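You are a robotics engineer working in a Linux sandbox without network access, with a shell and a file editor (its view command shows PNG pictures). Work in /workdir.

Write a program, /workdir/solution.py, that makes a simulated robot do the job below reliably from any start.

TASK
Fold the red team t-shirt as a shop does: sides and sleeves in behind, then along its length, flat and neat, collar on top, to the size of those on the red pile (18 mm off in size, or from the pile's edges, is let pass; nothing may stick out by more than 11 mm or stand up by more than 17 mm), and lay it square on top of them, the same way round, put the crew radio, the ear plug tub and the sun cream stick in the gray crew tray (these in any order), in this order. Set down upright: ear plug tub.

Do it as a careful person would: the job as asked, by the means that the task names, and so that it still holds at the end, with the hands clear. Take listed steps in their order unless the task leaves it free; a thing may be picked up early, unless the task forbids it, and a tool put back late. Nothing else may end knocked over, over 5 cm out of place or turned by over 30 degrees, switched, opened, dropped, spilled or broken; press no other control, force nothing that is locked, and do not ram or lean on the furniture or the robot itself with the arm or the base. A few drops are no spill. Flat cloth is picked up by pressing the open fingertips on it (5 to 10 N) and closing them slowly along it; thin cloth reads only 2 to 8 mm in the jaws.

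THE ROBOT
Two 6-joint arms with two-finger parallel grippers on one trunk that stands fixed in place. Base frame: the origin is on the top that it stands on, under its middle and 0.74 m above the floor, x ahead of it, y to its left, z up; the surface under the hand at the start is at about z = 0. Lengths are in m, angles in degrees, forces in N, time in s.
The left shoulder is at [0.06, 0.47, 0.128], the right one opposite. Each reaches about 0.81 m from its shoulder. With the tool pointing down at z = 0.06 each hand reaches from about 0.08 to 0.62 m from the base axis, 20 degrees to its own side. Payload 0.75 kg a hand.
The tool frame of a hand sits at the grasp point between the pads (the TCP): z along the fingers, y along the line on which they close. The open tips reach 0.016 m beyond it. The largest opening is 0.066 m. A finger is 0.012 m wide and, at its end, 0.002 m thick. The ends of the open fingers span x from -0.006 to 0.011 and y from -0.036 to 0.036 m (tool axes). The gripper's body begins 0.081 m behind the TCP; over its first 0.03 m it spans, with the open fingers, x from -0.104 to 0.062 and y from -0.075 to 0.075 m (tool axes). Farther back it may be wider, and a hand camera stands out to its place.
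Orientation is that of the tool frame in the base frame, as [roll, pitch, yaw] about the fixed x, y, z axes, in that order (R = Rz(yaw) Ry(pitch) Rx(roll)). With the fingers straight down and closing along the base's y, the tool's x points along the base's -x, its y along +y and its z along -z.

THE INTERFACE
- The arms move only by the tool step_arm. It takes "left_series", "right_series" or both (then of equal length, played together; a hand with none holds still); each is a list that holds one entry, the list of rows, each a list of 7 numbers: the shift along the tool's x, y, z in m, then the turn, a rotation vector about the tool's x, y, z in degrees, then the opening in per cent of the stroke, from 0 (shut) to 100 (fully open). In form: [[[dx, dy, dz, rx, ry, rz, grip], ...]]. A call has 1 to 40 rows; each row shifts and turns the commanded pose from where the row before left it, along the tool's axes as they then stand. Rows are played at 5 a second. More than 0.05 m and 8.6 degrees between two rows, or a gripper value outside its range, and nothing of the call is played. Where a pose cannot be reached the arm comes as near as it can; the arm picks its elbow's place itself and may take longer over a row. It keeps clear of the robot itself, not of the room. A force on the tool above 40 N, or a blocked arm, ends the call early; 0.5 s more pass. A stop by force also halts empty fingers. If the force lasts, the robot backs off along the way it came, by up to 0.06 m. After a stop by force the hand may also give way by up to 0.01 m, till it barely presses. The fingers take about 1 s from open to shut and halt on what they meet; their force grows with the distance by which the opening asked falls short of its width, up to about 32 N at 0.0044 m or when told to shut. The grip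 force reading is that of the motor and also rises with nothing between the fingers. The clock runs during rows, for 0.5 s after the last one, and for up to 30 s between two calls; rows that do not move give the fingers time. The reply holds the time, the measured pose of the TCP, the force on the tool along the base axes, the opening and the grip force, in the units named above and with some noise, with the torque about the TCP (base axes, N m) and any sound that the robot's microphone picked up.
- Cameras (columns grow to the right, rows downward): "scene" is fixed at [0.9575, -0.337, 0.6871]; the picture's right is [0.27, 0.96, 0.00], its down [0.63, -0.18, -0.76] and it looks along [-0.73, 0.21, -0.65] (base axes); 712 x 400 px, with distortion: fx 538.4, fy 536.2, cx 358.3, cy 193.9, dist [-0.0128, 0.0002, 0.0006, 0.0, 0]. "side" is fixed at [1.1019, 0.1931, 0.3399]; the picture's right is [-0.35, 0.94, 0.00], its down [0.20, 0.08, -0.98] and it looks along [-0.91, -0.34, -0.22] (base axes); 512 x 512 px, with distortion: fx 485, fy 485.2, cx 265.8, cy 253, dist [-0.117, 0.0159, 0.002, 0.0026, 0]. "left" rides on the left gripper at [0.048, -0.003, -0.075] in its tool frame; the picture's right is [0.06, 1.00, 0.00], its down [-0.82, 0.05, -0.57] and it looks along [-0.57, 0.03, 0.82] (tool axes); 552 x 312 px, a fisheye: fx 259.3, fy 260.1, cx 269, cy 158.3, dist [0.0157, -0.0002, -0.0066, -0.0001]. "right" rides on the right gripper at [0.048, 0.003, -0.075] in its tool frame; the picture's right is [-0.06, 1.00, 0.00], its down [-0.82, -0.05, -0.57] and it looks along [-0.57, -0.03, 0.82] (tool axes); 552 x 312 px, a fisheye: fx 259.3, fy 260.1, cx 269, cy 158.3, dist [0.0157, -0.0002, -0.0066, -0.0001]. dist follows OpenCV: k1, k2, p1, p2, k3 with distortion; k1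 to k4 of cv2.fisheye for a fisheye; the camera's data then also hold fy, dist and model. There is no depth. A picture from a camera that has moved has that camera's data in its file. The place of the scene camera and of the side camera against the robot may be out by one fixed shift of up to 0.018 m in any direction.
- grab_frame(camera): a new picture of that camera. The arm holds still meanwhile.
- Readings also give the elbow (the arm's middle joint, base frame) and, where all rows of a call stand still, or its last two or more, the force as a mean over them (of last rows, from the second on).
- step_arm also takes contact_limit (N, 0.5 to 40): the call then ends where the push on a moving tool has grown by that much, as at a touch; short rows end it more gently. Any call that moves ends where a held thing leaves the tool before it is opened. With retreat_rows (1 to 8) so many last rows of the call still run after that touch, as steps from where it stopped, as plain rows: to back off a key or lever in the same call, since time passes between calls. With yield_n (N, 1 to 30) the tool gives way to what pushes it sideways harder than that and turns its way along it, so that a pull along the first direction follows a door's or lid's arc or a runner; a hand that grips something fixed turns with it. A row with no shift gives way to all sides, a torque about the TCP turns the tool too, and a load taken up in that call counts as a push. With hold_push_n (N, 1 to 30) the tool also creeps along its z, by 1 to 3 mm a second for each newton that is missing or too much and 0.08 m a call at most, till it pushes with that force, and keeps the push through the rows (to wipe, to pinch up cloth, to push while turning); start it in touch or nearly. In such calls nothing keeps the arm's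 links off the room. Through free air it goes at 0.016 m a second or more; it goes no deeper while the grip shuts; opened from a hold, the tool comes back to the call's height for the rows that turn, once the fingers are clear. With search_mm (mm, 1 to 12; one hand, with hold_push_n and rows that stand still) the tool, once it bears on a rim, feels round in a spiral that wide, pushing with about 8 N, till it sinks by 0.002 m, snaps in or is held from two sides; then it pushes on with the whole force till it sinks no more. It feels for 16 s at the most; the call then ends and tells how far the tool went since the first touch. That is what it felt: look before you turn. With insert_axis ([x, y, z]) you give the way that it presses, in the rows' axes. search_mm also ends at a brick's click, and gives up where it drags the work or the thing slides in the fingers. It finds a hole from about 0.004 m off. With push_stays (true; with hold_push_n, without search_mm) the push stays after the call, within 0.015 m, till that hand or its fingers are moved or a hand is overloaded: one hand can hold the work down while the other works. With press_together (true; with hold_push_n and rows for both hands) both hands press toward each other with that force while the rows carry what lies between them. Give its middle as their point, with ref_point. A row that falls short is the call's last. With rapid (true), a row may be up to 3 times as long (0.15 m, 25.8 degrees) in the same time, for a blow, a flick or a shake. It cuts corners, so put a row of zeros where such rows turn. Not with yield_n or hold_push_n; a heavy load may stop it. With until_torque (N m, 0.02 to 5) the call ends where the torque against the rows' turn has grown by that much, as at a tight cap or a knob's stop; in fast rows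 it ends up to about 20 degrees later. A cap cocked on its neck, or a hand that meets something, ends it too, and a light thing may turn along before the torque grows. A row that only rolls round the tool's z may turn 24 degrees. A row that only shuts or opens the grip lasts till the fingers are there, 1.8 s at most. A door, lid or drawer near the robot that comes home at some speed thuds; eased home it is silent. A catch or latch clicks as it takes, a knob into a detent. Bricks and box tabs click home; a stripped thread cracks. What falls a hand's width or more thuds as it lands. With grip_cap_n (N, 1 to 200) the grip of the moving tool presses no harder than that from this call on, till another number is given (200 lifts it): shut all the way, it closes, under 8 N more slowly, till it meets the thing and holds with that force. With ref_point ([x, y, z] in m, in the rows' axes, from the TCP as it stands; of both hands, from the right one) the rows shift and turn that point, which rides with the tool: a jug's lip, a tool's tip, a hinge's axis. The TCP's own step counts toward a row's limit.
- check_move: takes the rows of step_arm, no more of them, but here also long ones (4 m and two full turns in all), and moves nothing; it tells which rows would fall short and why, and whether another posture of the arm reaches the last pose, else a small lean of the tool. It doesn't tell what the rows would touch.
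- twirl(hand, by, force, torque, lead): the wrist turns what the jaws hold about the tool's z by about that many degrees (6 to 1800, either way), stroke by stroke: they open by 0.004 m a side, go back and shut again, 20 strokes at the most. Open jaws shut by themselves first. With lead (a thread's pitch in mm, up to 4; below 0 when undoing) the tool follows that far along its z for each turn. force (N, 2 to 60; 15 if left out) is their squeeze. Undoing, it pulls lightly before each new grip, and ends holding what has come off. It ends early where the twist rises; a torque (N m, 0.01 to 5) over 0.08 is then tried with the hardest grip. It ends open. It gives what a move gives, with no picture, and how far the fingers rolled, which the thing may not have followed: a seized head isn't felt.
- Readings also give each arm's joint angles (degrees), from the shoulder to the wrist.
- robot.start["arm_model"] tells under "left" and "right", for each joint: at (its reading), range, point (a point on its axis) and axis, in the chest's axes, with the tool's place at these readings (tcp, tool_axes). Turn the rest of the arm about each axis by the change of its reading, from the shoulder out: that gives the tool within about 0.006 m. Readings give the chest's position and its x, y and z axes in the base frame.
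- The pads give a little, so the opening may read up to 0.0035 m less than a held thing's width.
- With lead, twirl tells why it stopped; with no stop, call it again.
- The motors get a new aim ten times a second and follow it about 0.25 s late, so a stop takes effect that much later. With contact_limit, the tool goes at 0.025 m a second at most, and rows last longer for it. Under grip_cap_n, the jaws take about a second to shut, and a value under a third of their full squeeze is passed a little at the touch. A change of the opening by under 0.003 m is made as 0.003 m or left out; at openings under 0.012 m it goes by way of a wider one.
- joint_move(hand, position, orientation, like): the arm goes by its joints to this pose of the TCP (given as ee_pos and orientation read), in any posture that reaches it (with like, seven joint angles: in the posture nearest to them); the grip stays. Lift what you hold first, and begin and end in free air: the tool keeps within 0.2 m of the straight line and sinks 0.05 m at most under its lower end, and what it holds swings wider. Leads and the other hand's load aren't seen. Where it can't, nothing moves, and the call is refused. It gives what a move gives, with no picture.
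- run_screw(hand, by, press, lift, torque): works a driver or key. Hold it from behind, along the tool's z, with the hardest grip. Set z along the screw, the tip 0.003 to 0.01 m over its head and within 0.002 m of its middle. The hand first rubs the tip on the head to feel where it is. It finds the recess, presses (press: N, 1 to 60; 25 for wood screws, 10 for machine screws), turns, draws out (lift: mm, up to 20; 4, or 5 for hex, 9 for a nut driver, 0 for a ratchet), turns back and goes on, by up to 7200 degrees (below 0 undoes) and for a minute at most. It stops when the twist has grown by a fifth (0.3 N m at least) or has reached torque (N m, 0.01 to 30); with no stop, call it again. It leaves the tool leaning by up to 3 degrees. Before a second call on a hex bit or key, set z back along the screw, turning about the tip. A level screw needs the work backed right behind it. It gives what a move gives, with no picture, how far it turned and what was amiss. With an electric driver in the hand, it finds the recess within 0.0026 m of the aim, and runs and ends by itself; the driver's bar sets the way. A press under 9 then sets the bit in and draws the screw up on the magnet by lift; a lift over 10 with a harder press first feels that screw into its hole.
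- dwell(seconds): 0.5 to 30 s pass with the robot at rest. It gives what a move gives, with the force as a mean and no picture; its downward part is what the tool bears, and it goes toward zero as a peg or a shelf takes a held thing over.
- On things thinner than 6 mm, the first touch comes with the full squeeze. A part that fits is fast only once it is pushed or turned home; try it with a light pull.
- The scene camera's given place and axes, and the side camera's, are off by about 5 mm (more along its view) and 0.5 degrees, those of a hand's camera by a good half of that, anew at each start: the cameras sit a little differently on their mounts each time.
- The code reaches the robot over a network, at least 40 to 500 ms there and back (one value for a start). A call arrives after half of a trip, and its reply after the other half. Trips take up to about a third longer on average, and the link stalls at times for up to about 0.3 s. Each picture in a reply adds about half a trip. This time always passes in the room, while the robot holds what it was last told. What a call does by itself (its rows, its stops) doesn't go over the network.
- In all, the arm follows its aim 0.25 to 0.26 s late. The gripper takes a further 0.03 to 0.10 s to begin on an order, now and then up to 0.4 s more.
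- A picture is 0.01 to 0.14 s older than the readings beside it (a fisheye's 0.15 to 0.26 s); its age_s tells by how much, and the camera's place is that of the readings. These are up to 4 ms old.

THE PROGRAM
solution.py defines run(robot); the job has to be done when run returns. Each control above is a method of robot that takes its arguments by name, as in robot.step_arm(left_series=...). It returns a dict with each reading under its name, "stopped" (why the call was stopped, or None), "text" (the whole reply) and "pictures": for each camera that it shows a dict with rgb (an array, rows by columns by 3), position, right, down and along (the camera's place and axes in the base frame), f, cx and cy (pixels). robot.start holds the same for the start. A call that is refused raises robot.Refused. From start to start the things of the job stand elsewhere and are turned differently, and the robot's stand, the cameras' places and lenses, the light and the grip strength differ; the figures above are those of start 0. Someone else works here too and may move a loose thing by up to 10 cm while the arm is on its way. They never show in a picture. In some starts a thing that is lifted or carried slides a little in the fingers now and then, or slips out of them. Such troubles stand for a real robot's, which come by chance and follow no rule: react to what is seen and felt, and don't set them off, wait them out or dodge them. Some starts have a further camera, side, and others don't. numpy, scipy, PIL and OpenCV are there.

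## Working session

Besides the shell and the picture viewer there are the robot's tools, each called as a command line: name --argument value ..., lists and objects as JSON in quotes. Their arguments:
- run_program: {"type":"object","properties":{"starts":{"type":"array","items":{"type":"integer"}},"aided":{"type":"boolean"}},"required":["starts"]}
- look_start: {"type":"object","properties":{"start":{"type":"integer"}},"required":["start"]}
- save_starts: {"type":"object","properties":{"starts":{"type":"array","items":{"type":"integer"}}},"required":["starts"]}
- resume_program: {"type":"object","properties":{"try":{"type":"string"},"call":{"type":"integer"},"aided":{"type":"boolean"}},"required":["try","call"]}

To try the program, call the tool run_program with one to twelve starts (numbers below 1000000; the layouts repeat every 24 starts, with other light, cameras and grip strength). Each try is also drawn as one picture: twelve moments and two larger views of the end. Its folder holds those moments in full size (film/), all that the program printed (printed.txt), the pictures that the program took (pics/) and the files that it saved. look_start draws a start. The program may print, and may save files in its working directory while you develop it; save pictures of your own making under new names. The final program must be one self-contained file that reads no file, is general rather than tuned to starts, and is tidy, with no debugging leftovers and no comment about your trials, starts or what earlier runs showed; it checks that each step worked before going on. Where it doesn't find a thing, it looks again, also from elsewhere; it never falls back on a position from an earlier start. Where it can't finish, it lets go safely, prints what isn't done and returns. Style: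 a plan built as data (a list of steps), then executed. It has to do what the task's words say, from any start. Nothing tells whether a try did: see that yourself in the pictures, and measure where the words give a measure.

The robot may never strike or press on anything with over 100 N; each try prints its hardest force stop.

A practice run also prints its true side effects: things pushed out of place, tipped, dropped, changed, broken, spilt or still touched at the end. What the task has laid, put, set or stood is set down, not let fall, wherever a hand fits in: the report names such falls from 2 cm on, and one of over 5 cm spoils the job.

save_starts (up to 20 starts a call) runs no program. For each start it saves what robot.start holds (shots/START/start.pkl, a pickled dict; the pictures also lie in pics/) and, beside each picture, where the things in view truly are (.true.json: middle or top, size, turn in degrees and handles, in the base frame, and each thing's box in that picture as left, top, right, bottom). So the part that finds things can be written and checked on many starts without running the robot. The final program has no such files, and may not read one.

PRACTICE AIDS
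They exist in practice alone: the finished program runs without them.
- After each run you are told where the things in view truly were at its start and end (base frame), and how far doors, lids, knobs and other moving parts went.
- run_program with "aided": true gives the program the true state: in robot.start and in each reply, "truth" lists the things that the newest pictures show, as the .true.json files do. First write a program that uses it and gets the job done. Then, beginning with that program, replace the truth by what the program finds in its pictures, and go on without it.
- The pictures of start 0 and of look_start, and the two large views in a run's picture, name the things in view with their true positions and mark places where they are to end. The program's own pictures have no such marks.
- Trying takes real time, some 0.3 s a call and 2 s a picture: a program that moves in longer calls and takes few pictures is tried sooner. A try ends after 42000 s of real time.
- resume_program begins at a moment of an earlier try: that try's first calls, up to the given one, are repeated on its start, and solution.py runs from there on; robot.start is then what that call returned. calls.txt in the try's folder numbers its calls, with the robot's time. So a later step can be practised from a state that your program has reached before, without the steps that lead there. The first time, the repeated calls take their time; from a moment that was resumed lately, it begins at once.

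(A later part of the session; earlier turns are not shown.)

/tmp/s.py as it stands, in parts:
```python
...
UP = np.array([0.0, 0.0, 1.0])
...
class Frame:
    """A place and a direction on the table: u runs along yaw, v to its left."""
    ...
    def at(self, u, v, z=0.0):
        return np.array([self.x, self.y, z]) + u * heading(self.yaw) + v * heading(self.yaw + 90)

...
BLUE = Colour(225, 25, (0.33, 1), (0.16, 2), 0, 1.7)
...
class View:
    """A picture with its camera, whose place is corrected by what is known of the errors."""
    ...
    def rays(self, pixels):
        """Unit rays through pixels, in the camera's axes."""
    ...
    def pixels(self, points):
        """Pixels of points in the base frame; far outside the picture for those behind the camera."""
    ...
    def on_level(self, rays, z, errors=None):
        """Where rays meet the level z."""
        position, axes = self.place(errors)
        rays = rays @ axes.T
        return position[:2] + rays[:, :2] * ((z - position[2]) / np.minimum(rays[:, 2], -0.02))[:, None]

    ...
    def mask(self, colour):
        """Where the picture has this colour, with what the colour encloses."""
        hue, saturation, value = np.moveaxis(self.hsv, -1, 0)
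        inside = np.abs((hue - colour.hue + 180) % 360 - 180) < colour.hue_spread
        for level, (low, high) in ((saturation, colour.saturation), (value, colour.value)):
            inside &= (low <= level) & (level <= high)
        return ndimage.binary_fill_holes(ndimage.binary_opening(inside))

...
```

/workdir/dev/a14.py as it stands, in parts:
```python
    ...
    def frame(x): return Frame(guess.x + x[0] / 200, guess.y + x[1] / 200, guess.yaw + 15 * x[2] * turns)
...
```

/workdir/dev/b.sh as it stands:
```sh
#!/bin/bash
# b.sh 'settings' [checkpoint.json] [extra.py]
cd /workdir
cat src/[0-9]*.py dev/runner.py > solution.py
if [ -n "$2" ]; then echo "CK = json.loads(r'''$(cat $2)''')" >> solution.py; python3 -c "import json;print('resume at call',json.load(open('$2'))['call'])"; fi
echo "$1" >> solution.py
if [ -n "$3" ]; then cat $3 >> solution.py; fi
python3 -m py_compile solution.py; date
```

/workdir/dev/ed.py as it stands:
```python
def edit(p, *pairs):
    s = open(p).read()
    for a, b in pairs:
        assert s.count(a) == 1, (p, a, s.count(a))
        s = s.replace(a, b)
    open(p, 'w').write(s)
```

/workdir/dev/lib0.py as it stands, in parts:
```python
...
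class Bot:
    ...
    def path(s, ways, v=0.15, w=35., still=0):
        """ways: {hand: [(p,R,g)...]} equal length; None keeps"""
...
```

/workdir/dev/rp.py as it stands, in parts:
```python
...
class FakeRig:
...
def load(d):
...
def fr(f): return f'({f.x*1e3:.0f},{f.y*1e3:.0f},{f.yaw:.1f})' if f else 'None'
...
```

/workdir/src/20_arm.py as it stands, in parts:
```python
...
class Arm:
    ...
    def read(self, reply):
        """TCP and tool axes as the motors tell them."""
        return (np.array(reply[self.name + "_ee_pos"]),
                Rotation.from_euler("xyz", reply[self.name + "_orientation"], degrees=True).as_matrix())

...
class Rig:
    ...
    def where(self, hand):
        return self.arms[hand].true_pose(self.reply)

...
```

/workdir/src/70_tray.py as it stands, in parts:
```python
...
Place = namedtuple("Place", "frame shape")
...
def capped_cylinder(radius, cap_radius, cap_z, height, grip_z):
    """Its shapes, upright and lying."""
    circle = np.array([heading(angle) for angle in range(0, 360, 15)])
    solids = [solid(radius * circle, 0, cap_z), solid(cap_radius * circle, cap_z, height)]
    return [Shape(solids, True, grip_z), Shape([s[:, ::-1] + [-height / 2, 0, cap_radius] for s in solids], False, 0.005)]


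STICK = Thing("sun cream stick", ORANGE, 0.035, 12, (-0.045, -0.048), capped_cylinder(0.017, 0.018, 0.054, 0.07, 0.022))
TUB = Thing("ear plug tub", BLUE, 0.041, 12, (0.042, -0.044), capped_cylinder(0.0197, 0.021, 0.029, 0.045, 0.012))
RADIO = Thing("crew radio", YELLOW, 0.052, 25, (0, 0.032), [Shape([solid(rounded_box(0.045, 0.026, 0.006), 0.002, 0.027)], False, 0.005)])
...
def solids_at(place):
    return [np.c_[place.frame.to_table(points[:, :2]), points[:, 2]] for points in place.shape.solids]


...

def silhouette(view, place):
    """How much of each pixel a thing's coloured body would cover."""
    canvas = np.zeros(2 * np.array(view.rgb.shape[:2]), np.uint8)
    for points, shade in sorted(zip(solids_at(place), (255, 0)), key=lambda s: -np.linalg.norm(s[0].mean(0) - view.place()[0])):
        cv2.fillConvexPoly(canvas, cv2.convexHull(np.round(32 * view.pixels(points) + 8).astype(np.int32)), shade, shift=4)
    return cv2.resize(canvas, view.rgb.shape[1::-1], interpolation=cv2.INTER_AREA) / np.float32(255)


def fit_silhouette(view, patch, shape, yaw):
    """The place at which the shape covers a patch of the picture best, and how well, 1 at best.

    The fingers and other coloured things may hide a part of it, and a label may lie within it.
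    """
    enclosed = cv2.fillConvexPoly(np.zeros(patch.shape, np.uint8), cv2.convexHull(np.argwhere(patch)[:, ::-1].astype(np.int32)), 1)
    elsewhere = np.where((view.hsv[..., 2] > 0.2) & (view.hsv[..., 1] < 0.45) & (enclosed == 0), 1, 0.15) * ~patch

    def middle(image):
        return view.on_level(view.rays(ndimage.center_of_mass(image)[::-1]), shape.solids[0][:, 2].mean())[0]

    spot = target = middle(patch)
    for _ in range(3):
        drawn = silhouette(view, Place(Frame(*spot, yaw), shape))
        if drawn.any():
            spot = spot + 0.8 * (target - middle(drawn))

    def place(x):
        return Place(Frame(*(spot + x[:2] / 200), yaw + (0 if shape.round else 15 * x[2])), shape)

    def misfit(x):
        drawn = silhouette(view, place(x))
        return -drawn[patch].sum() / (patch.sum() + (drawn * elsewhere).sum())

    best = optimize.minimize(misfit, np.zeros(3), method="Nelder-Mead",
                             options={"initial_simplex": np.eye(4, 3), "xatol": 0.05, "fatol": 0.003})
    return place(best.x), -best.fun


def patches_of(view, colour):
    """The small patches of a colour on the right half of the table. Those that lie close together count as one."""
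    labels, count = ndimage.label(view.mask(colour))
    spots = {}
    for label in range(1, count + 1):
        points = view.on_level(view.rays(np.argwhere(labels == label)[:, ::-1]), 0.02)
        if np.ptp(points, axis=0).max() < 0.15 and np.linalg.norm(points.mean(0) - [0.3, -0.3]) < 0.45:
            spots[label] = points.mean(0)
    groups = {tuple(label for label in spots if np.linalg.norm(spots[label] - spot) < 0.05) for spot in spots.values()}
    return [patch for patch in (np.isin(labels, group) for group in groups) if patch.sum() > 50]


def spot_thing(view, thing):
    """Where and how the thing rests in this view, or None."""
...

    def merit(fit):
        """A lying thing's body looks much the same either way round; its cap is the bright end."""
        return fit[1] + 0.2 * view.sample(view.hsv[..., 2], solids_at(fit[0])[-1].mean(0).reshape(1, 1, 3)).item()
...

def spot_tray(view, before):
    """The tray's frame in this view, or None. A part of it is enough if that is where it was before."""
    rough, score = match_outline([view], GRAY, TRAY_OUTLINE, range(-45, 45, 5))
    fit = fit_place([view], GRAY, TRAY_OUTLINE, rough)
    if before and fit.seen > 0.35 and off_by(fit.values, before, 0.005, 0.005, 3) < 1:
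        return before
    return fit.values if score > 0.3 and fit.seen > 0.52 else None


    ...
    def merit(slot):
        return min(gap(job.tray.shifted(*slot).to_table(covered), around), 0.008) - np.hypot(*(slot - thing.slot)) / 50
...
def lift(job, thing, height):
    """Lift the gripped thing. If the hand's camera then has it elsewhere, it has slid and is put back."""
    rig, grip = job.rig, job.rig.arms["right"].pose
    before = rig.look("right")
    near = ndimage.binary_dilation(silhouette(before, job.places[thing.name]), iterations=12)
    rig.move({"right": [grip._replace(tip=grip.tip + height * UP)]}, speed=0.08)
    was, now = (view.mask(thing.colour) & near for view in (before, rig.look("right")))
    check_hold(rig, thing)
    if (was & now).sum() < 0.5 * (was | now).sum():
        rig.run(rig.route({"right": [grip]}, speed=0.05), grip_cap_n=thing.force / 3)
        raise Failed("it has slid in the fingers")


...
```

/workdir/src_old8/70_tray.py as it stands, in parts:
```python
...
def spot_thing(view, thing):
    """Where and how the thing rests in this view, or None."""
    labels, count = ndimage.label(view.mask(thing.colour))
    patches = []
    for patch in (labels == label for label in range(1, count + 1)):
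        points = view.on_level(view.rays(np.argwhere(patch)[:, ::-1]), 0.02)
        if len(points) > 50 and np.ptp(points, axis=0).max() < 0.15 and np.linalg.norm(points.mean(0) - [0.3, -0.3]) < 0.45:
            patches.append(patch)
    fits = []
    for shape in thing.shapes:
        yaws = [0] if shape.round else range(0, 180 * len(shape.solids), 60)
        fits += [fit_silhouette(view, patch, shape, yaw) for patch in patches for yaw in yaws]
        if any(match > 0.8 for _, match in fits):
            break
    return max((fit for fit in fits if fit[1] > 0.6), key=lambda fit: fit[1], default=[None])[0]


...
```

```bash
cd /workdir; grep -v "match\|tray guess\|None \[" runs/089_start225/log.txt | cut -c1-200
```

```text
   run #208 t=396.4 r [555, -410, 68] e[1, 0, 2] F[2, 1, -5] w65.6
   raise_hand #209 t=397.6 r [555, -410, 69] e[1, 0, 2] F[2, 0, -4] w65.6
  ## raised [('radio', [572, -193, 15], 92.0, 0), ('g tub', [528, -337, 23], 80.0, 0), ('stick', [548, -409, 35], 68.0, 0)]
   spot sun cream stick (553,-412,0.0) [view 1]
   spot ear plug tub (532,-340,0.0) [view 1]
   spot crew radio (594,-194,4.8) [view 1]
   spot sun cream stick (552,-412,0.0) [view 2]
   take #219 t=408.9 r [553, -412, 23] e[-2, 1, 1] F[1, 0, 3] w65.6
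   run #220 t=412.1 r [552, -412, 20] e[-3, 0, -2] F[-4, -1, 1] w35.2
   lift #222 t=413.4 r [552, -413, 67] e[-3, -1, -1] F[1, 0, -5] w35.2
   IoU 0.9713608532490619 4990
   move_thing #224 t=416.4 r [344, -351, 67] e[0, -3, -1] F[6, 2, -2] w35.2
   move_thing #225 t=418.3 r [345, -349, 25] e[1, -1, 1] F[1, -1, 5] w35.2
   raise_hand #226 t=420.5 r [345, -349, 25] e[1, -1, 1] F[-2, -1, -1] w53.2
  ## raised [('radio', [572, -193, 15], 92.0, 0), ('g tub', [528, -337, 23], 80.0, 0), ('stick', [340, -350, 39], 108.0, 0)]
   spot sun cream stick (344,-351,0.0) [view 6]
   spot ear plug tub (532,-340,0.0) [view 6]
   spot crew radio (594,-195,4.0) [view 6]
   spot sun cream stick (344,-351,0.0) [view 7]
   spot ear plug tub (532,-340,0.0) [view 7]
   spot crew radio (594,-194,5.6) [view 7]
   spot ear plug tub (532,-339,0.0) [view 8]
   take #236 t=430.6 r [531, -341, 67] e[-1, -1, 2] F[-9, -2, 0] w66.0
   take #237 t=432.1 r [531, -340, 20] e[-1, -1, 2] F[1, 1, 3] w66.0
   run #238 t=435.1 r [531, -342, 17] e[-1, -2, -1] F[-4, -2, 3] w40.6
   STOP 239 step_arm None | time_s: 438.1 left_ee_pos: [0.2376, 0.3694, 0.2552] left_orientation: [177.7, -0.8, 180.0] left_ft_force: [1.8, -0.8, -0.6] left_wrist_torque: [-0.03, 0.02, -0.06] left_wid
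   run #239 t=438.1 r [441, -287, 100] e[0, 0, 0] F[6, 4, -1] w40.6
Not done the move ended early: out of reach
```

```bash
cd /workdir && dev/b.sh "DROP_YAW=-45; TILT=52" "" dev/x_tub.py
```

```text
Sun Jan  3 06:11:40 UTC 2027
```

resume_program --try "087_start225" --call 207 --aided true

```text
start 225: the program ran to its end; ended at 530 s after 117 calls; force stops 0; side effects: none; picture: runs/090_start225/film.png
truly, at the start (base frame, m): red team t-shirt middle [0.371, 0.1, 0.002], its own corners (two of the hem, then the upper outer ends) [[0.631, -0.082, 0.002], [0.631, 0.282, 0.003], [0.244, 0.374, 0.003], [0.244, -0.174, 0.003]], the middle of its top edge [0.147, 0.1, 0.002], 100% lying open; crew radio middle [0.572, -0.193, 0.015], turned 92.0 degrees; gray crew tray top [0.385, -0.3, 0.004], turned 90.0 degrees; ear plug tub middle [0.528, -0.337, 0.023], turned 80.0 degrees; sun cream stick middle [0.548, -0.406, 0.035], turned 70.0 degrees; gray crew tray middle [0.385, -0.3, 0.015], turned 90.0 degrees
truly, at the end (base frame, m): red team t-shirt middle [0.377, 0.535, 0.052], its own corners (two of the hem, then the upper outer ends) [[0.241, 0.508, 0.043], [0.278, 0.606, 0.048], [0.307, 0.494, 0.055], [0.342, 0.59, 0.051]], the middle of its top edge [0.258, 0.551, 0.047], 29% lying open; crew radio middle [0.572, -0.193, 0.015], turned 92.0 degrees; gray crew tray top [0.385, -0.3, 0.004], turned 90.0 degrees; ear plug tub middle [0.399, -0.253, 0.025], turned 45.0 degrees; sun cream stick middle [0.34, -0.35, 0.039], turned 108.0 degrees; gray crew tray middle [0.385, -0.3, 0.015], turned 90.0 degrees; folded team t-shirt middle [0.36, 0.545, 0.031], turned 79.0 degrees; folded team t-shirt middle [0.359, 0.552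, 0.01], turned 80.0 degrees
ear plug tub: it is no longer where it was seen; trying again
ear plug tub: it is no longer where it was seen; trying again
ear plug tub: it is no longer where it was seen; trying again
ear plug tub: it is no longer where it was seen; trying again
ear plug tub: it is no longer where it was seen; trying again
ear plug tub: it is no longer where it was seen; trying again
ear plug tub: it is no longer where it was seen; trying again
ear plug tub: it is no longer where it was seen; trying again
ear plug tub: it is no longer where it was seen; trying again
Not done the ear plug tub does not get to rest in the tray as it should
```

```bash
cd /workdir; grep -v "match\|tray guess\|None \[" runs/090_start225/log.txt | cut -c1-160 | tail -n +27
```

```text
   raise_hand #240 t=440.7 r [417, -272, 43] e[0, 0, -2] F[-1, -2, 3] w58.6
  ## raised [('radio', [572, -193, 15], 92.0, 0), ('g tub', [399, -253, 25], 45.0, 90), ('stick', [340, -350, 39], 108.0, 0)]
== TUB
   spot sun cream stick (344,-352,0.0) [view 10]
   spot ear plug tub (415,-267,316.1) LYING [view 10]
   spot crew radio (594,-195,4.7) [view 10]
  ## raised [('radio', [572, -193, 15], 92.0, 0), ('g tub', [399, -253, 25], 45.0, 90), ('stick', [340, -350, 39], 108.0, 0)]
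   spot sun cream stick (344,-352,0.0) [view 13]
   spot ear plug tub (415,-267,314.4) LYING [view 13]
   spot crew radio (593,-195,4.3) [view 13]
  ## raised [('radio', [572, -193, 15], 92.0, 0), ('g tub', [399, -253, 25], 45.0, 90), ('stick', [340, -350, 39], 108.0, 0)]
   spot sun cream stick (344,-352,0.0) [view 16]
   spot ear plug tub (416,-266,316.3) LYING [view 16]
   spot crew radio (593,-194,4.4) [view 16]
  ## raised [('radio', [572, -193, 15], 92.0, 0), ('g tub', [399, -253, 25], 45.0, 90), ('stick', [340, -350, 39], 108.0, 0)]
   spot sun cream stick (344,-352,0.0) [view 19]
   spot ear plug tub (414,-268,312.4) LYING [view 19]
   spot crew radio (593,-195,5.2) [view 19]
  ## raised [('radio', [572, -193, 15], 92.0, 0), ('g tub', [399, -253, 25], 45.0, 90), ('stick', [340, -350, 39], 108.0, 0)]
   spot sun cream stick (344,-351,0.0) [view 22]
   spot ear plug tub (415,-267,314.7) LYING [view 22]
   spot crew radio (594,-195,4.3) [view 22]
  ## raised [('radio', [572, -193, 15], 92.0, 0), ('g tub', [399, -253, 25], 45.0, 90), ('stick', [340, -350, 39], 108.0, 0)]
   spot sun cream stick (344,-351,0.0) [view 25]
   spot ear plug tub (415,-267,315.4) LYING [view 25]
   spot crew radio (594,-195,184.8) [view 25]
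  ## raised [('radio', [572, -193, 15], 92.0, 0), ('g tub', [399, -253, 25], 45.0, 90), ('stick', [340, -350, 39], 108.0, 0)]
   spot sun cream stick (344,-351,0.0) [view 28]
   spot ear plug tub (415,-267,315.3) LYING [view 28]
   spot crew radio (593,-195,3.8) [view 28]
  ## raised [('radio', [572, -193, 15], 92.0, 0), ('g tub', [399, -253, 25], 45.0, 90), ('stick', [340, -350, 39], 108.0, 0)]
   spot sun cream stick (344,-351,0.0) [view 31]
   spot ear plug tub (415,-267,315.6) LYING [view 31]
   spot crew radio (594,-194,3.0) [view 31]
  ## raised [('radio', [572, -193, 15], 92.0, 0), ('g tub', [399, -253, 25], 45.0, 90), ('stick', [340, -350, 39], 108.0, 0)]
   spot sun cream stick (344,-351,0.0) [view 34]
   spot ear plug tub (416,-267,316.3) LYING [view 34]
   spot crew radio (594,-194,4.7) [view 34]
  ## raised [('radio', [572, -193, 15], 92.0, 0), ('g tub', [399, -253, 25], 45.0, 90), ('stick', [340, -350, 39], 108.0, 0)]
Not done the ear plug tub does not get to rest in the tray as it should
```

```bash
cd /workdir && python3 - <<'E'
import pickle,cv2,numpy as np
V=pickle.load(open('runs/090_start225/v.pkl','rb'))
cv2.imwrite('view/b.png',np.hstack([cv2.resize(V[i]['rgb'][:,:,::-1],None,fx=1.6,fy=1.6) for i in (10,11)]))
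pickle.dump([V[i] for i in (10,11,13,14)],open('dev/tub90.pkl','wb'))
E
```

```text
(no output)
```

View /workdir/view/b.png

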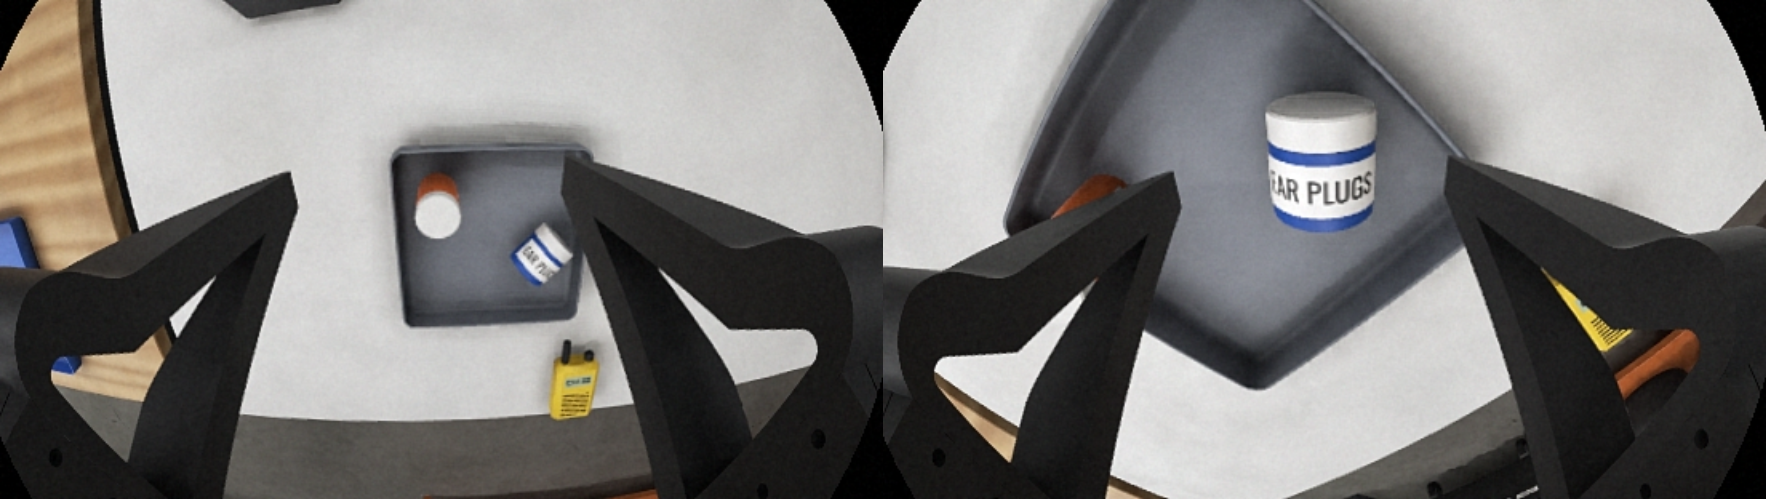

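```bash
cd /workdir && python3 - <<'E'
import sys; sys.path.insert(0,'dev')
from ed import edit
edit('src/70_tray.py',
('''    enclosed = cv2.fillConvexPoly(np.zeros(patch.shape, np.uint8), cv2.convexHull(np.argwhere(patch)[:, ::-1].astype(np.int32)), 1)
    elsewhere = np.where((view.hsv[..., 2] > 0.2) & (view.hsv[..., 1] < 0.45) & (enclosed == 0), 1, 0.15) * ~patch
''','''    hull = cv2.convexHull(np.argwhere(patch)[:, ::-1].astype(np.int32))
    enclosed = cv2.fillConvexPoly(np.zeros(patch.shape, np.uint8), hull, 1) > 0
    beside = np.where((view.hsv[..., 2] > 0.2) & (view.hsv[..., 1] < 0.45), 1, 0.15) * ~enclosed
'''),
('''        return -drawn[patch].sum() / (patch.sum() + (drawn * elsewhere).sum())
''','''        return -drawn[enclosed].sum() / (drawn[enclosed].sum() + (1 - drawn[patch]).sum() + (drawn * beside).sum())
'''))
E
cat > dev/t8.py <<'E'
import sys; sys.path.insert(0,'/workdir/dev')
import rp; from rp import *
rig=FakeRig()
f0=rp.fit_silhouette
def f(*a):
    r=f0(*a); print('     ',fr(r[0].frame),r[0].shape.round,round(float(r[1]),2)); return r
rp.fit_silhouette=f
for c in pickle.load(open(sys.argv[1],'rb'))[:int(sys.argv[2])]:
    v=View(rig,'x',c); p=spot_thing(v,TUB); print(p and (fr(p.frame),p.shape.round))
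E
OMP_NUM_THREADS=1 python3 dev/t8.py dev/tub90.pkl 2
```

```text
      (428,-251,0.0) True 0.54
      (418,-262,4.5) False 0.79
      (416,-255,43.2) False 0.89
      (405,-255,125.0) False 0.85
      (398,-267,204.0) False 0.77
      (403,-272,235.2) False 0.77
      (415,-267,314.5) False 0.95
('(405,-255,125.0)', False)
      (437,-289,0.0) True 0.48
      (420,-260,29.4) False 0.87
      (418,-259,49.2) False 0.87
      (401,-254,133.6) False 0.85
      (407,-272,230.4) False 0.87
      (407,-272,229.7) False 0.87
      (417,-269,312.9) False 0.89
('(417,-269,312.9)', False)
```

```bash
cd /workdir && python3 - <<'E'
s=open('src/70_tray.py').read()
i=s.index('def silhouette('); j=s.index('def patches_of(')
s=s[:i]+'''def silhouette(view, place):
    """How much of each pixel a thing's coloured body would cover, and how much its cap."""
    canvas = np.zeros((*2 * np.array(view.rgb.shape[:2]), 2), np.uint8)
    parts = zip(solids_at(place), ((255, 0), (0, 255)))
    for points, shade in sorted(parts, key=lambda part: -np.linalg.norm(part[0].mean(0) - view.place()[0])):
        cv2.fillConvexPoly(canvas, cv2.convexHull(np.round(32 * view.pixels(points) + 8).astype(np.int32)), shade, shift=4)
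    return np.moveaxis(cv2.resize(canvas, view.rgb.shape[1::-1], interpolation=cv2.INTER_AREA), -1, 0) / np.float32(255)


def fit_silhouette(view, patch, shape, yaw):
    """The place at which the shape covers a patch of the picture best, and how well, 1 at best.

    What the patch spans is label or cap. The fingers and other coloured things may hide a part of the shape.
    """
    hull = cv2.convexHull(np.argwhere(patch)[:, ::-1].astype(np.int32))
    spanned = cv2.fillConvexPoly(np.zeros(patch.shape, np.uint8), hull, 1) > 0
    not_body = np.where((view.hsv[..., 2] > 0.2) & (view.hsv[..., 1] < 0.45), 1, 0.15) * ~spanned
    not_cap = patch + 0.3 * (np.abs(view.hsv[..., 2] - 0.4) < 0.2)

    def middle(image):
        return view.on_level(view.rays(ndimage.center_of_mass(image)[::-1]), shape.solids[0][:, 2].mean())[0]

    spot = target = middle(patch)
    for _ in range(3):
        body, _ = silhouette(view, Place(Frame(*spot, yaw), shape))
        if body.any():
            spot = spot + 0.8 * (target - middle(body))

    def place(x):
        return Place(Frame(*(spot + x[:2] / 200), yaw + (0 if shape.round else 15 * x[2])), shape)

    def misfit(x):
        body, cap = silhouette(view, place(x))
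        return -body[spanned].sum() / ((1 - cap[spanned]).sum() + np.vdot(body, not_body) + np.vdot(cap, not_cap))

    best = optimize.minimize(misfit, np.zeros(3), method="Nelder-Mead",
                             options={"initial_simplex": np.eye(4, 3), "xatol": 0.05, "fatol": 0.003})
    return place(best.x), -best.fun


'''+s[j:]
i=s.index('\n    def merit(fit):'); j=s.index('\n\ndef spot_tray')
s=s[:i]+'''    return max((fit for fit in fits if fit[1] > 0.6), key=lambda fit: fit[1], default=[None])[0]
'''+s[j:]
s=s.replace('silhouette(before, job.places[thing.name]), iterations','silhouette(before, job.places[thing.name])[0], iterations')
open('src/70_tray.py','w').write(s)
E
time OMP_NUM_THREADS=1 python3 dev/t8.py dev/tub90.pkl 2;  time OMP_NUM_THREADS=1 python3 dev/t6.py 087 | cut -c1-90
```

```text
      (417,-260,0.0) True 0.42
      (416,-256,46.5) False 0.81
      (415,-256,48.1) False 0.82
      (406,-256,129.3) False 0.82
      (405,-256,132.5) False 0.82
      (405,-270,230.9) False 0.61
      (415,-267,315.3) False 0.81
('(406,-256,129.3)', False)
      (417,-272,0.0) True 0.31
      (415,-262,50.3) False 0.78
      (415,-261,53.4) False 0.77
      (406,-255,123.1) False 0.73
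      (409,-267,216.2) False 0.84
      (410,-267,220.2) False 0.84
      (416,-270,304.9) False 0.82
('(409,-267,216.2)', False)
216 222 radio (573,-199,ly10) 0.87 -> None 0.56
217 240 radio None 0.59 -> (431,-212,ly163) 0.60
217 242 radio None 0.60 -> (429,-212,ly164) 0.61
217 263 stick (271,-409,ly119) 0.82 -> (283,-412,up) 0.80
218 244 stick (276,-463,ly127) 0.78 -> (288,-462,up) 0.83
218 244 g tub (379,-457,up) 0.67 -> (380,-438,ly16) 0.61
220 259 g tub (376,-393,up) 0.67 -> None 0.58
220 261 g tub (376,-392,up) 0.67 -> None 0.60
220 274 g tub (376,-392,up) 0.66 -> None 0.57
220 276 g tub (377,-392,up) 0.66 -> None 0.59
220 278 g tub (376,-393,up) 0.64 -> None 0.55
220 281 g tub (376,-393,up) 0.66 -> None 0.57
222 256 g tub (507,-320,up) 0.66 -> None 0.49
222 280 stick None 0.59 -> (286,-399,up) 0.65
222 285 g tub None 0.35 -> (368,-403,up) 0.66
223 306 radio (618,-245,ly18) 0.84 -> None 0.49
224 237 radio (539,-269,ly177) 0.82 -> None 0.45
224 259 radio (556,-274,ly-18) 0.73 -> None 0.54
224 269 radio (510,-262,ly-4) 0.85 -> (507,-263,ly-6) 0.88
225 250 stick None 0.57 -> (366,-342,ly204) 0.85
225 252 stick (340,-351,ly200) 0.90 -> (367,-341,ly200) 0.90
225 254 stick None 0.56 -> (364,-341,ly204) 0.81
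225 257 radio (626,-171,ly65) 0.77 -> None 0.49
225 267 stick None 0.56 -> (367,-342,ly203) 0.84
225 267 g tub None 0.54 -> (434,-348,up) 0.70
225 269 stick (355,-346,ly22) 0.93 -> (368,-341,ly202) 0.91
225 273 radio (590,-206,ly-7) 0.68 -> None 0.43
225 276 stick (356,-335,up) 0.62 -> (382,-332,ly22) 0.87
225 278 stick (378,-341,up) 0.67 -> (366,-342,ly205) 0.78
225 278 g tub None 0.40 -> (440,-350,up) 0.68
225 286 stick None 0.55 -> (365,-341,ly204) 0.81
225 286 g tub None 0.52 -> (433,-347,up) 0.71
225 299 stick None 0.56 -> (366,-341,ly203) 0.83
225 299 g tub None 0.56 -> (434,-348,up) 0.71
225 301 stick None 0.55 -> (365,-341,ly204) 0.81
225 301 g tub None 0.55 -> (434,-349,up) 0.71
225 303 stick (339,-351,ly200) 0.93 -> (368,-341,ly201) 0.89
225 305 stick None 0.55 -> (366,-342,ly204) 0.83
225 305 g tub None 0.54 -> (434,-349,up) 0.71
225 307 stick (339,-352,ly201) 0.94 -> (368,-341,ly202) 0.91
225 312 radio None 0.54 -> (384,-267,ly-1) 0.66
225 314 stick (356,-335,up) 0.61 -> (383,-332,ly20) 0.86
225 316 stick (378,-340,up) 0.66 -> (367,-341,ly207) 0.79
225 316 g tub None 0.42 -> (439,-351,up) 0.68
226 254 g tub (380,-395,up) 0.68 -> None 0.59
226 256 g tub (380,-395,up) 0.69 -> None 0.60
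226 271 g tub (380,-396,up) 0.68 -> None 0.59
226 273 g tub (380,-395,up) 0.68 -> None 0.60
226 275 g tub (380,-395,up) 0.69 -> None 0.60
sun cream stick 118 [ 0.062 -0.036  0.765  0.817] [0.619 0.693]
ear plug tub 121 [ 0.197 -0.043  0.818  0.733] [0.749 0.646]
crew radio 145 [ 0.002 -0.098  0.889  0.929] [0.731 0.817]
real	0m2.053s
user	0m2.103s
sys	0m0.299s

real	3m24.845s
user	6m3.489s
sys	0m7.308s
```

```bash
cd /workdir && cat > dev/t9.py <<'E'
import sys; sys.path.insert(0,'/workdir/dev')
import rp; from rp import *
rig=FakeRig(); ims=[]
def show(v,p,half=60):
    b,c=silhouette(v,p); px=v.pixels(p.frame.at(0,0,.02)).astype(int); k=360//half//2*1
    f=lambda a: cv2.resize(np.pad(a,[(half,half)]*2+[(0,0)]*(a.ndim-2))[px[1]:px[1]+2*half,px[0]:px[0]+2*half],(400,400),interpolation=cv2.INTER_CUBIC)
    im=f(v.picture['rgb'][:,:,::-1]).copy()
    for m,col in ((b,(0,0,255)),(c,(0,255,0)),(v.mask(BLUE).astype(np.float32),(0,255,255))):
        cv2.drawContours(im,cv2.findContours((f(m)>.5).astype(np.uint8),cv2.RETR_LIST,cv2.CHAIN_APPROX_NONE)[0],-1,col,1)
    ims.append(im)
C=pickle.load(open('dev/tub90.pkl','rb')); S=TUB.shapes[1]; S4=S._replace(solids=[s+.004*UP for s in S.solids])
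show(View(rig,'x',C[0]),Place(Frame(.402,-.254,135),S4),35); show(View(rig,'x',C[1]),Place(Frame(.402,-.254,135),S4))
rig2,views=load('/workdir/runs/087_start220'); v=[v for v in views if v.n==259][0]; show(v,Place(Frame(.376,-.393,0),TUB.shapes[0]),30)
rig2,views=load('/workdir/runs/087_start225'); v=[v for v in views if v.n==257][0]; show(v,spot_thing(v,TUB))
cv2.imwrite('view/b.png',np.hstack(ims))
E
OMP_NUM_THREADS=1 python3 dev/t9.py
```

```text
(no output)
```

View /workdir/view/b.png

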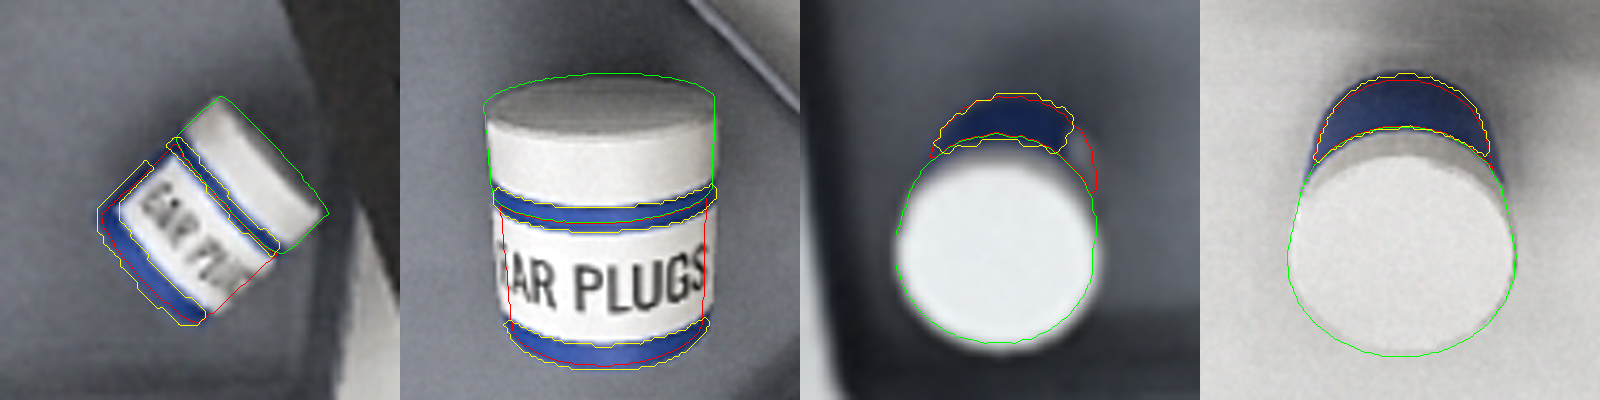

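```bash
cd /workdir && python3 - <<'E'
import sys; sys.path.insert(0,'dev')
from ed import edit
edit('src/70_tray.py',
('''    not_cap = patch + 0.3 * (np.abs(view.hsv[..., 2] - 0.4) < 0.2)
''',''),
('''((1 - cap[spanned]).sum() + np.vdot(body, not_body) + np.vdot(cap, not_cap))''','''(spanned.sum() - cap[spanned & ~patch].sum() + np.vdot(body, not_body))'''),
('capped_cylinder(0.0197, 0.021, 0.029, 0.045, 0.012)','capped_cylinder(0.0205, 0.021, 0.032, 0.045, 0.012)'),
('''    return max((fit for fit in fits if fit[1] > 0.6), key=lambda fit: fit[1], default=[None])[0]
''','''
    def merit(fit):
        """A lying thing's body looks much the same either way round; its cap is the bright end."""
        cap = silhouette(view, fit[0])[1]
        return fit[1] + 0.3 * np.vdot(cap, view.hsv[..., 2]) / (cap.sum() + 1)
    return max((fit for fit in fits if fit[1] > 0.6), key=merit, default=[None])[0]
'''))
E
OMP_NUM_THREADS=1 python3 dev/t8.py dev/tub90.pkl 2; OMP_NUM_THREADS=1 python3 dev/t6.py 087 | cut -c1-90 | grep -v "^225.*stick"
```

```text
      (418,-260,0.0) True 0.58
      (415,-256,46.9) False 0.83
      (415,-257,44.3) False 0.83
      (404,-255,134.1) False 0.93
      (400,-265,204.4) False 0.78
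      (405,-270,234.5) False 0.76
      (414,-265,311.9) False 0.94
('(404,-255,134.1)', False)
      (418,-270,0.0) True 0.44
      (415,-261,51.5) False 0.86
      (415,-261,50.8) False 0.86
      (403,-256,133.8) False 0.91
      (408,-267,212.1) False 0.86
      (410,-268,219.2) False 0.85
      (415,-268,308.9) False 0.81
('(403,-256,133.8)', False)
216 222 radio (573,-199,ly10) 0.87 -> None 0.56
217 240 radio None 0.59 -> (431,-212,ly163) 0.60
217 242 radio None 0.60 -> (429,-212,ly164) 0.61
217 263 stick (271,-409,ly119) 0.82 -> (283,-412,up) 0.80
218 244 stick (276,-463,ly127) 0.78 -> (289,-461,up) 0.83
222 280 stick None 0.59 -> (286,-400,up) 0.71
222 285 g tub None 0.35 -> (369,-400,up) 0.71
223 306 radio (618,-245,ly18) 0.84 -> None 0.49
224 237 radio (539,-269,ly177) 0.82 -> None 0.45
224 259 radio (556,-274,ly-18) 0.73 -> None 0.54
224 269 radio (510,-262,ly-4) 0.85 -> (507,-263,ly-6) 0.88
225 257 radio (626,-171,ly65) 0.77 -> None 0.49
225 267 g tub None 0.54 -> (433,-348,up) 0.83
225 273 radio (590,-206,ly-7) 0.68 -> None 0.43
225 278 g tub None 0.40 -> (437,-350,up) 0.76
225 286 g tub None 0.52 -> (433,-347,up) 0.82
225 299 g tub None 0.56 -> (434,-348,up) 0.84
225 301 g tub None 0.55 -> (433,-349,up) 0.80
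225 305 g tub None 0.54 -> (434,-349,up) 0.81
225 312 radio None 0.54 -> (384,-267,ly-1) 0.66
225 316 g tub None 0.42 -> (437,-350,up) 0.73
sun cream stick 118 [-0.006 -0.043  0.765  0.859] [0.619 0.748]
ear plug tub 133 [0.216 0.074 0.81  0.845] [0.672 0.698]
crew radio 145 [ 0.002 -0.098  0.889  0.929] [0.731 0.817]
```

```bash
cd /workdir && dev/b.sh "DROP_YAW=-45; TILT=52" "" dev/x_tub.py
```

```text
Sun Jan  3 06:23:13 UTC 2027
```

resume_program --try "087_start225" --call 207 --aided true

```text
start 225: the program ran to its end; ended at 524 s after 82 calls; force stops 0; side effects: none; picture: runs/091_start225/film.png
truly, at the start (base frame, m): red team t-shirt middle [0.371, 0.1, 0.002], its own corners (two of the hem, then the upper outer ends) [[0.631, -0.082, 0.002], [0.631, 0.282, 0.003], [0.244, 0.374, 0.003], [0.244, -0.174, 0.003]], the middle of its top edge [0.147, 0.1, 0.002], 100% lying open; crew radio middle [0.572, -0.193, 0.015], turned 92.0 degrees; gray crew tray top [0.385, -0.3, 0.004], turned 90.0 degrees; ear plug tub middle [0.528, -0.337, 0.023], turned 80.0 degrees; sun cream stick middle [0.548, -0.406, 0.035], turned 70.0 degrees; gray crew tray middle [0.385, -0.3, 0.015], turned 90.0 degrees
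truly, at the end (base frame, m): red team t-shirt middle [0.377, 0.535, 0.052], its own corners (two of the hem, then the upper outer ends) [[0.241, 0.508, 0.043], [0.278, 0.606, 0.048], [0.307, 0.494, 0.055], [0.342, 0.59, 0.051]], the middle of its top edge [0.258, 0.551, 0.047], 29% lying open; crew radio middle [0.572, -0.193, 0.015], turned 92.0 degrees; gray crew tray top [0.385, -0.3, 0.004], turned 90.0 degrees; ear plug tub middle [0.331, -0.051, 0.023], turned 63.0 degrees; sun cream stick middle [0.341, -0.35, 0.039], turned 109.0 degrees; folded team t-shirt middle [0.36, 0.545, 0.031], turned 79.0 degrees; folded team t-shirt middle [0.359, 0.552, 0.01], turned 80.0 degrees; gray crew tray middle [0.385, -0.3, 0.015], turned 90.0 degrees
Not done the ear plug tub is not to be seen
```

```bash
cd /workdir; grep -v "match\|tray guess\|None \[\|spot sun\|spot crew" runs/091_start225/log.txt | cut -c1-150 | sed -n '/== TUB/,$p'
```

```text
== TUB
   spot ear plug tub (412,-272,137.3) LYING [view 10]
   spot ear plug tub (412,-274,137.6) LYING [view 11]
   take #249 t=454.5 r [411, -276, 62] e[-2, -1, 0] F[-1, 0, 1] w65.6
   take #250 t=456.1 r [412, -276, 11] e[-1, -1, 2] F[1, 0, 2] w65.6
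   run #251 t=459.1 r [412, -277, 9] e[-2, -2, 0] F[0, 0, 4] w39.0
   lift #253 t=460.9 r [412, -277, 51] e[-1, -2, 0] F[1, 0, -5] w39.0
   IoU 0.9326805385556916 3994
   move_thing #255 t=463.9 r [341, -49, 52] e[-1, 1, 1] F[-6, -7, -2] w39.0
   move_thing #256 t=465.9 r [342, -48, 5] e[0, 1, 2] F[1, 1, 2] w39.0
   raise_hand #257 t=467.4 r [342, -49, 4] e[0, 1, 1] F[0, -1, 2] w57.0
  ## raised [('radio', [572, -193, 15], 92.0, 0), ('g tub', [332, -49, 21], 96.0, 90), ('stick', [341, -350, 39], 109.0, 0)]
   spot ear plug tub (336,-51,186.7) LYING [view 17]
   spot ear plug tub (336,-51,186.5) LYING [view 18]
   take #270 t=486.9 r [349, -50, 64] e[1, -1, 2] F[-1, 2, 2] w66.0
   take #271 t=488.5 r [349, -48, 14] e[1, 1, 3] F[0, 1, 3] w66.0
   run #272 t=491.4 r [348, -49, 11] e[0, 1, 1] F[0, -2, 2] w40.5
   stand_up #273 t=495.2 r [327, -52, 34] e[1, 0, 1] F[-11, -11, 1] w40.5
   stand_up #274 t=496.8 r [327, -52, 12] e[0, 0, 3] F[4, 3, 7] w40.5
   raise_hand #275 t=498.6 r [327, -52, 12] e[0, 0, 2] F[6, 6, -1] w58.4
  ## raised [('radio', [572, -193, 15], 92.0, 0), ('g tub', [331, -51, 23], 63.0, 0), ('stick', [341, -350, 39], 109.0, 0)]
Not done the ear plug tub is not to be seen
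```

```bash
cd /workdir && python3 - <<'E'
import pickle,cv2,numpy as np
V=pickle.load(open('runs/091_start225/v.pkl','rb'))[-6:]
I=[v['rgb'][:,:,::-1] for v in V]
cv2.imwrite('view/b.png',np.vstack([np.hstack(I[:3]),np.hstack(I[3:])]))
pickle.dump(V,open('dev/tub91.pkl','wb'))
E
OMP_NUM_THREADS=1 python3 dev/t8.py dev/tub91.pkl 6 | grep -v False
```

```text
      (333,-50,0.0) True 0.52
None
None
      (335,-53,0.0) True 0.53
None
      (334,-49,0.0) True 0.43
None
      (320,-45,0.0) True 0.27
None
None
```

View /workdir/view/b.png

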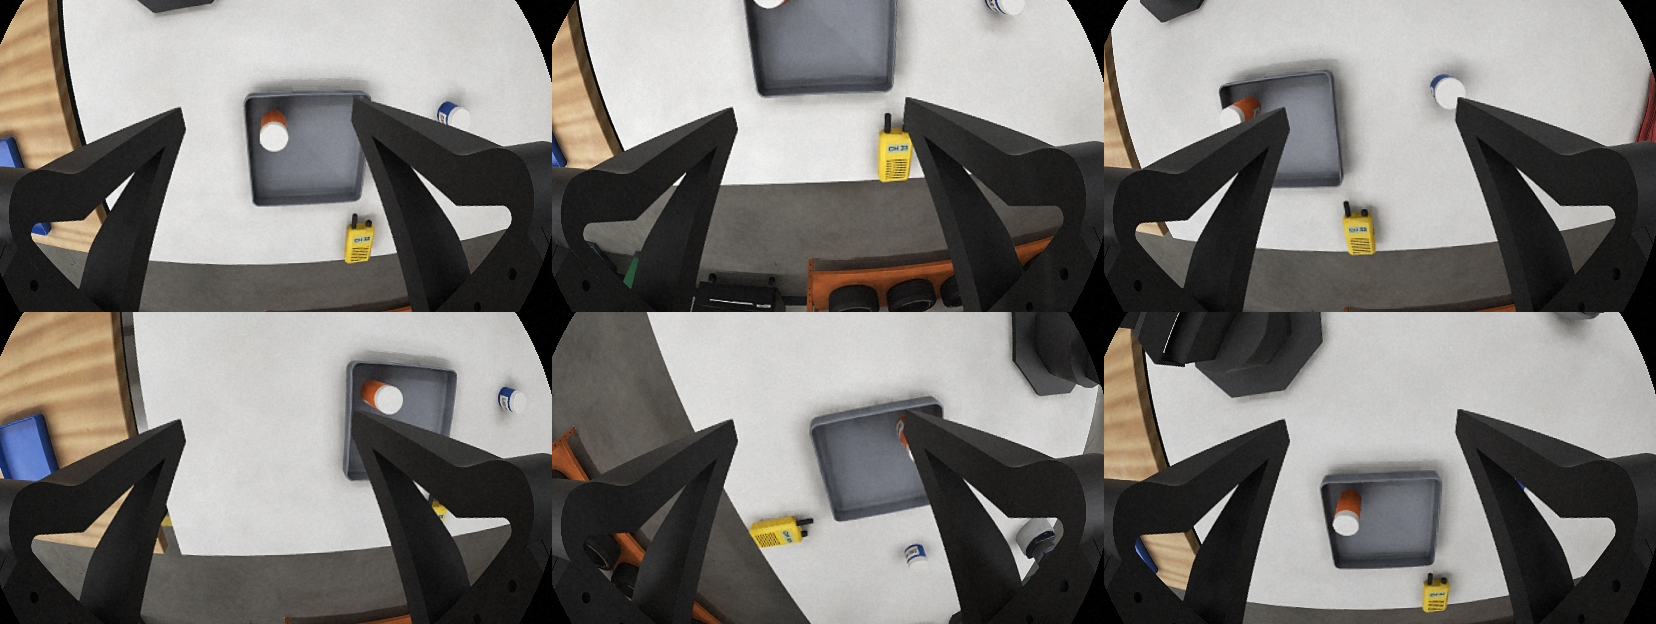

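```bash
cd /workdir && sed -i 's/if fit\[1\] > 0.6), key=merit/if fit[1] > 0.45), key=merit/' src/70_tray.py && OMP_NUM_THREADS=1 python3 dev/t8.py dev/tub91.pkl 6 | grep -v "^   "; dev/b.sh "DROP_YAW=100; TILT=52" "" dev/x_tub.py
```

```text
('(333,-50,0.0)', True)
None
('(335,-53,0.0)', True)
None
None
None
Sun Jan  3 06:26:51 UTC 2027
```

resume_program --try "087_start225" --call 207 --aided true

```text
start 225: the program ran to its end; ended at 557 s after 113 calls; force stops 0; side effects: none; picture: runs/092_start225/film.png
truly, at the start (base frame, m): red team t-shirt middle [0.371, 0.1, 0.002], its own corners (two of the hem, then the upper outer ends) [[0.631, -0.082, 0.002], [0.631, 0.282, 0.003], [0.244, 0.374, 0.003], [0.244, -0.174, 0.003]], the middle of its top edge [0.147, 0.1, 0.002], 100% lying open; crew radio middle [0.572, -0.193, 0.015], turned 92.0 degrees; gray crew tray top [0.385, -0.3, 0.004], turned 90.0 degrees; ear plug tub middle [0.528, -0.337, 0.023], turned 80.0 degrees; sun cream stick middle [0.548, -0.406, 0.035], turned 70.0 degrees; gray crew tray middle [0.385, -0.3, 0.015], turned 90.0 degrees
truly, at the end (base frame, m): red team t-shirt middle [0.377, 0.535, 0.052], its own corners (two of the hem, then the upper outer ends) [[0.241, 0.508, 0.043], [0.278, 0.606, 0.048], [0.307, 0.494, 0.055], [0.342, 0.59, 0.051]], the middle of its top edge [0.258, 0.551, 0.047], 29% lying open; crew radio middle [0.367, -0.27, 0.019], turned 90.0 degrees; gray crew tray top [0.385, -0.3, 0.004], turned 90.0 degrees; ear plug tub middle [0.424, -0.346, 0.027], turned 72.0 degrees; sun cream stick middle [0.34, -0.35, 0.039], turned 108.0 degrees; folded team t-shirt middle [0.36, 0.545, 0.031], turned 79.0 degrees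; gray crew tray middle [0.385, -0.3, 0.015], turned 90.0 degrees; folded team t-shirt middle [0.359, 0.552, 0.01], turned 80.0 degrees
```

```bash
cd /workdir; grep  "##\|==\|spot ear\|IoU\|STOP\|Not" runs/092_start225/log.txt | grep -v "None \[" | cut -c1-150 | sed -n '/== TUB/,$p'
```

```text
== TUB
   spot ear plug tub (418,-292,277.8) LYING [view 10]
   spot ear plug tub (419,-290,279.2) LYING [view 11]
   IoU 0.9490068188556181 3346
  ## raised [('radio', [572, -193, 15], 92.0, 0), ('g tub', [333, -54, 21], 95.0, 90), ('stick', [340, -350, 39], 108.0, 0)]
   spot ear plug tub (337,-56,187.3) LYING [view 17]
   spot ear plug tub (337,-55,183.6) LYING [view 18]
  ## raised [('radio', [572, -193, 15], 92.0, 0), ('g tub', [330, -56, 23], 81.0, 0), ('stick', [340, -350, 39], 108.0, 0)]
   spot ear plug tub (334,-56,0.0) [view 20]
   spot ear plug tub (334,-57,0.0) [view 21]
   IoU 0.9815837937384899 2139
  ## raised [('radio', [572, -193, 15], 92.0, 0), ('g tub', [424, -346, 27], 72.0, 0), ('stick', [340, -350, 39], 108.0, 0)]
   spot ear plug tub (429,-348,0.0) [view 25]
== RADIO
   spot ear plug tub (430,-348,0.0) [view 26]
   IoU 0.9948589506986554 37842
  ## raised [('radio', [367, -270, 19], 90.0, 0), ('g tub', [424, -346, 27], 72.0, 0), ('stick', [340, -350, 39], 108.0, 0)]
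   spot ear plug tub (429,-348,0.0) [view 31]
== CHECK
   spot ear plug tub (429,-348,0.0) [view 32]
   spot ear plug tub (429,-348,0.0) [view 33]
   spot ear plug tub (429,-348,0.0) [view 34]
  ## end [('radio', [367, -270, 19], 90.0, 0), ('g tub', [424, -346, 27], 72.0, 0), ('stick', [340, -350, 39], 108.0, 0)]
```

```bash
cd /workdir && dev/b.sh "DROP_YAW=122; TILT=52" "" dev/x_tub.py
```

```text
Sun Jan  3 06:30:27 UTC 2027
```

resume_program --try "087_start225" --call 207 --aided true

```text
start 225: the program ran to its end; ended at 591 s after 146 calls; force stops 0; side effects: none; picture: runs/093_start225/film.png
truly, at the start (base frame, m): red team t-shirt middle [0.371, 0.1, 0.002], its own corners (two of the hem, then the upper outer ends) [[0.631, -0.082, 0.002], [0.631, 0.282, 0.003], [0.244, 0.374, 0.003], [0.244, -0.174, 0.003]], the middle of its top edge [0.147, 0.1, 0.002], 100% lying open; crew radio middle [0.572, -0.193, 0.015], turned 92.0 degrees; gray crew tray top [0.385, -0.3, 0.004], turned 90.0 degrees; ear plug tub middle [0.528, -0.337, 0.023], turned 80.0 degrees; sun cream stick middle [0.548, -0.406, 0.035], turned 70.0 degrees; gray crew tray middle [0.385, -0.3, 0.015], turned 90.0 degrees
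truly, at the end (base frame, m): red team t-shirt middle [0.377, 0.535, 0.052], its own corners (two of the hem, then the upper outer ends) [[0.241, 0.508, 0.043], [0.278, 0.606, 0.048], [0.307, 0.494, 0.055], [0.342, 0.59, 0.051]], the middle of its top edge [0.258, 0.551, 0.047], 29% lying open; crew radio middle [0.572, -0.193, 0.015], turned 92.0 degrees; gray crew tray top [0.385, -0.3, 0.004], turned 90.0 degrees; ear plug tub middle [0.33, -0.053, 0.023], turned -73.0 degrees; sun cream stick middle [0.34, -0.349, 0.039], turned 108.0 degrees; gray crew tray middle [0.385, -0.3, 0.015], turned 90.0 degrees; folded team t-shirt middle [0.36, 0.545, 0.031], turned 79.0 degrees; folded team t-shirt middle [0.359, 0.552, 0.01], turned 80.0 degrees
ear plug tub: it is no longer where it was seen; trying again
ear plug tub: it is no longer where it was seen; trying again
ear plug tub: it is no longer where it was seen; trying again
ear plug tub: it is no longer where it was seen; trying again
ear plug tub: it is no longer where it was seen; trying again
ear plug tub: it is no longer where it was seen; trying again
ear plug tub: it is no longer where it was seen; trying again
Not done the ear plug tub does not get to rest in the tray as it should
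```

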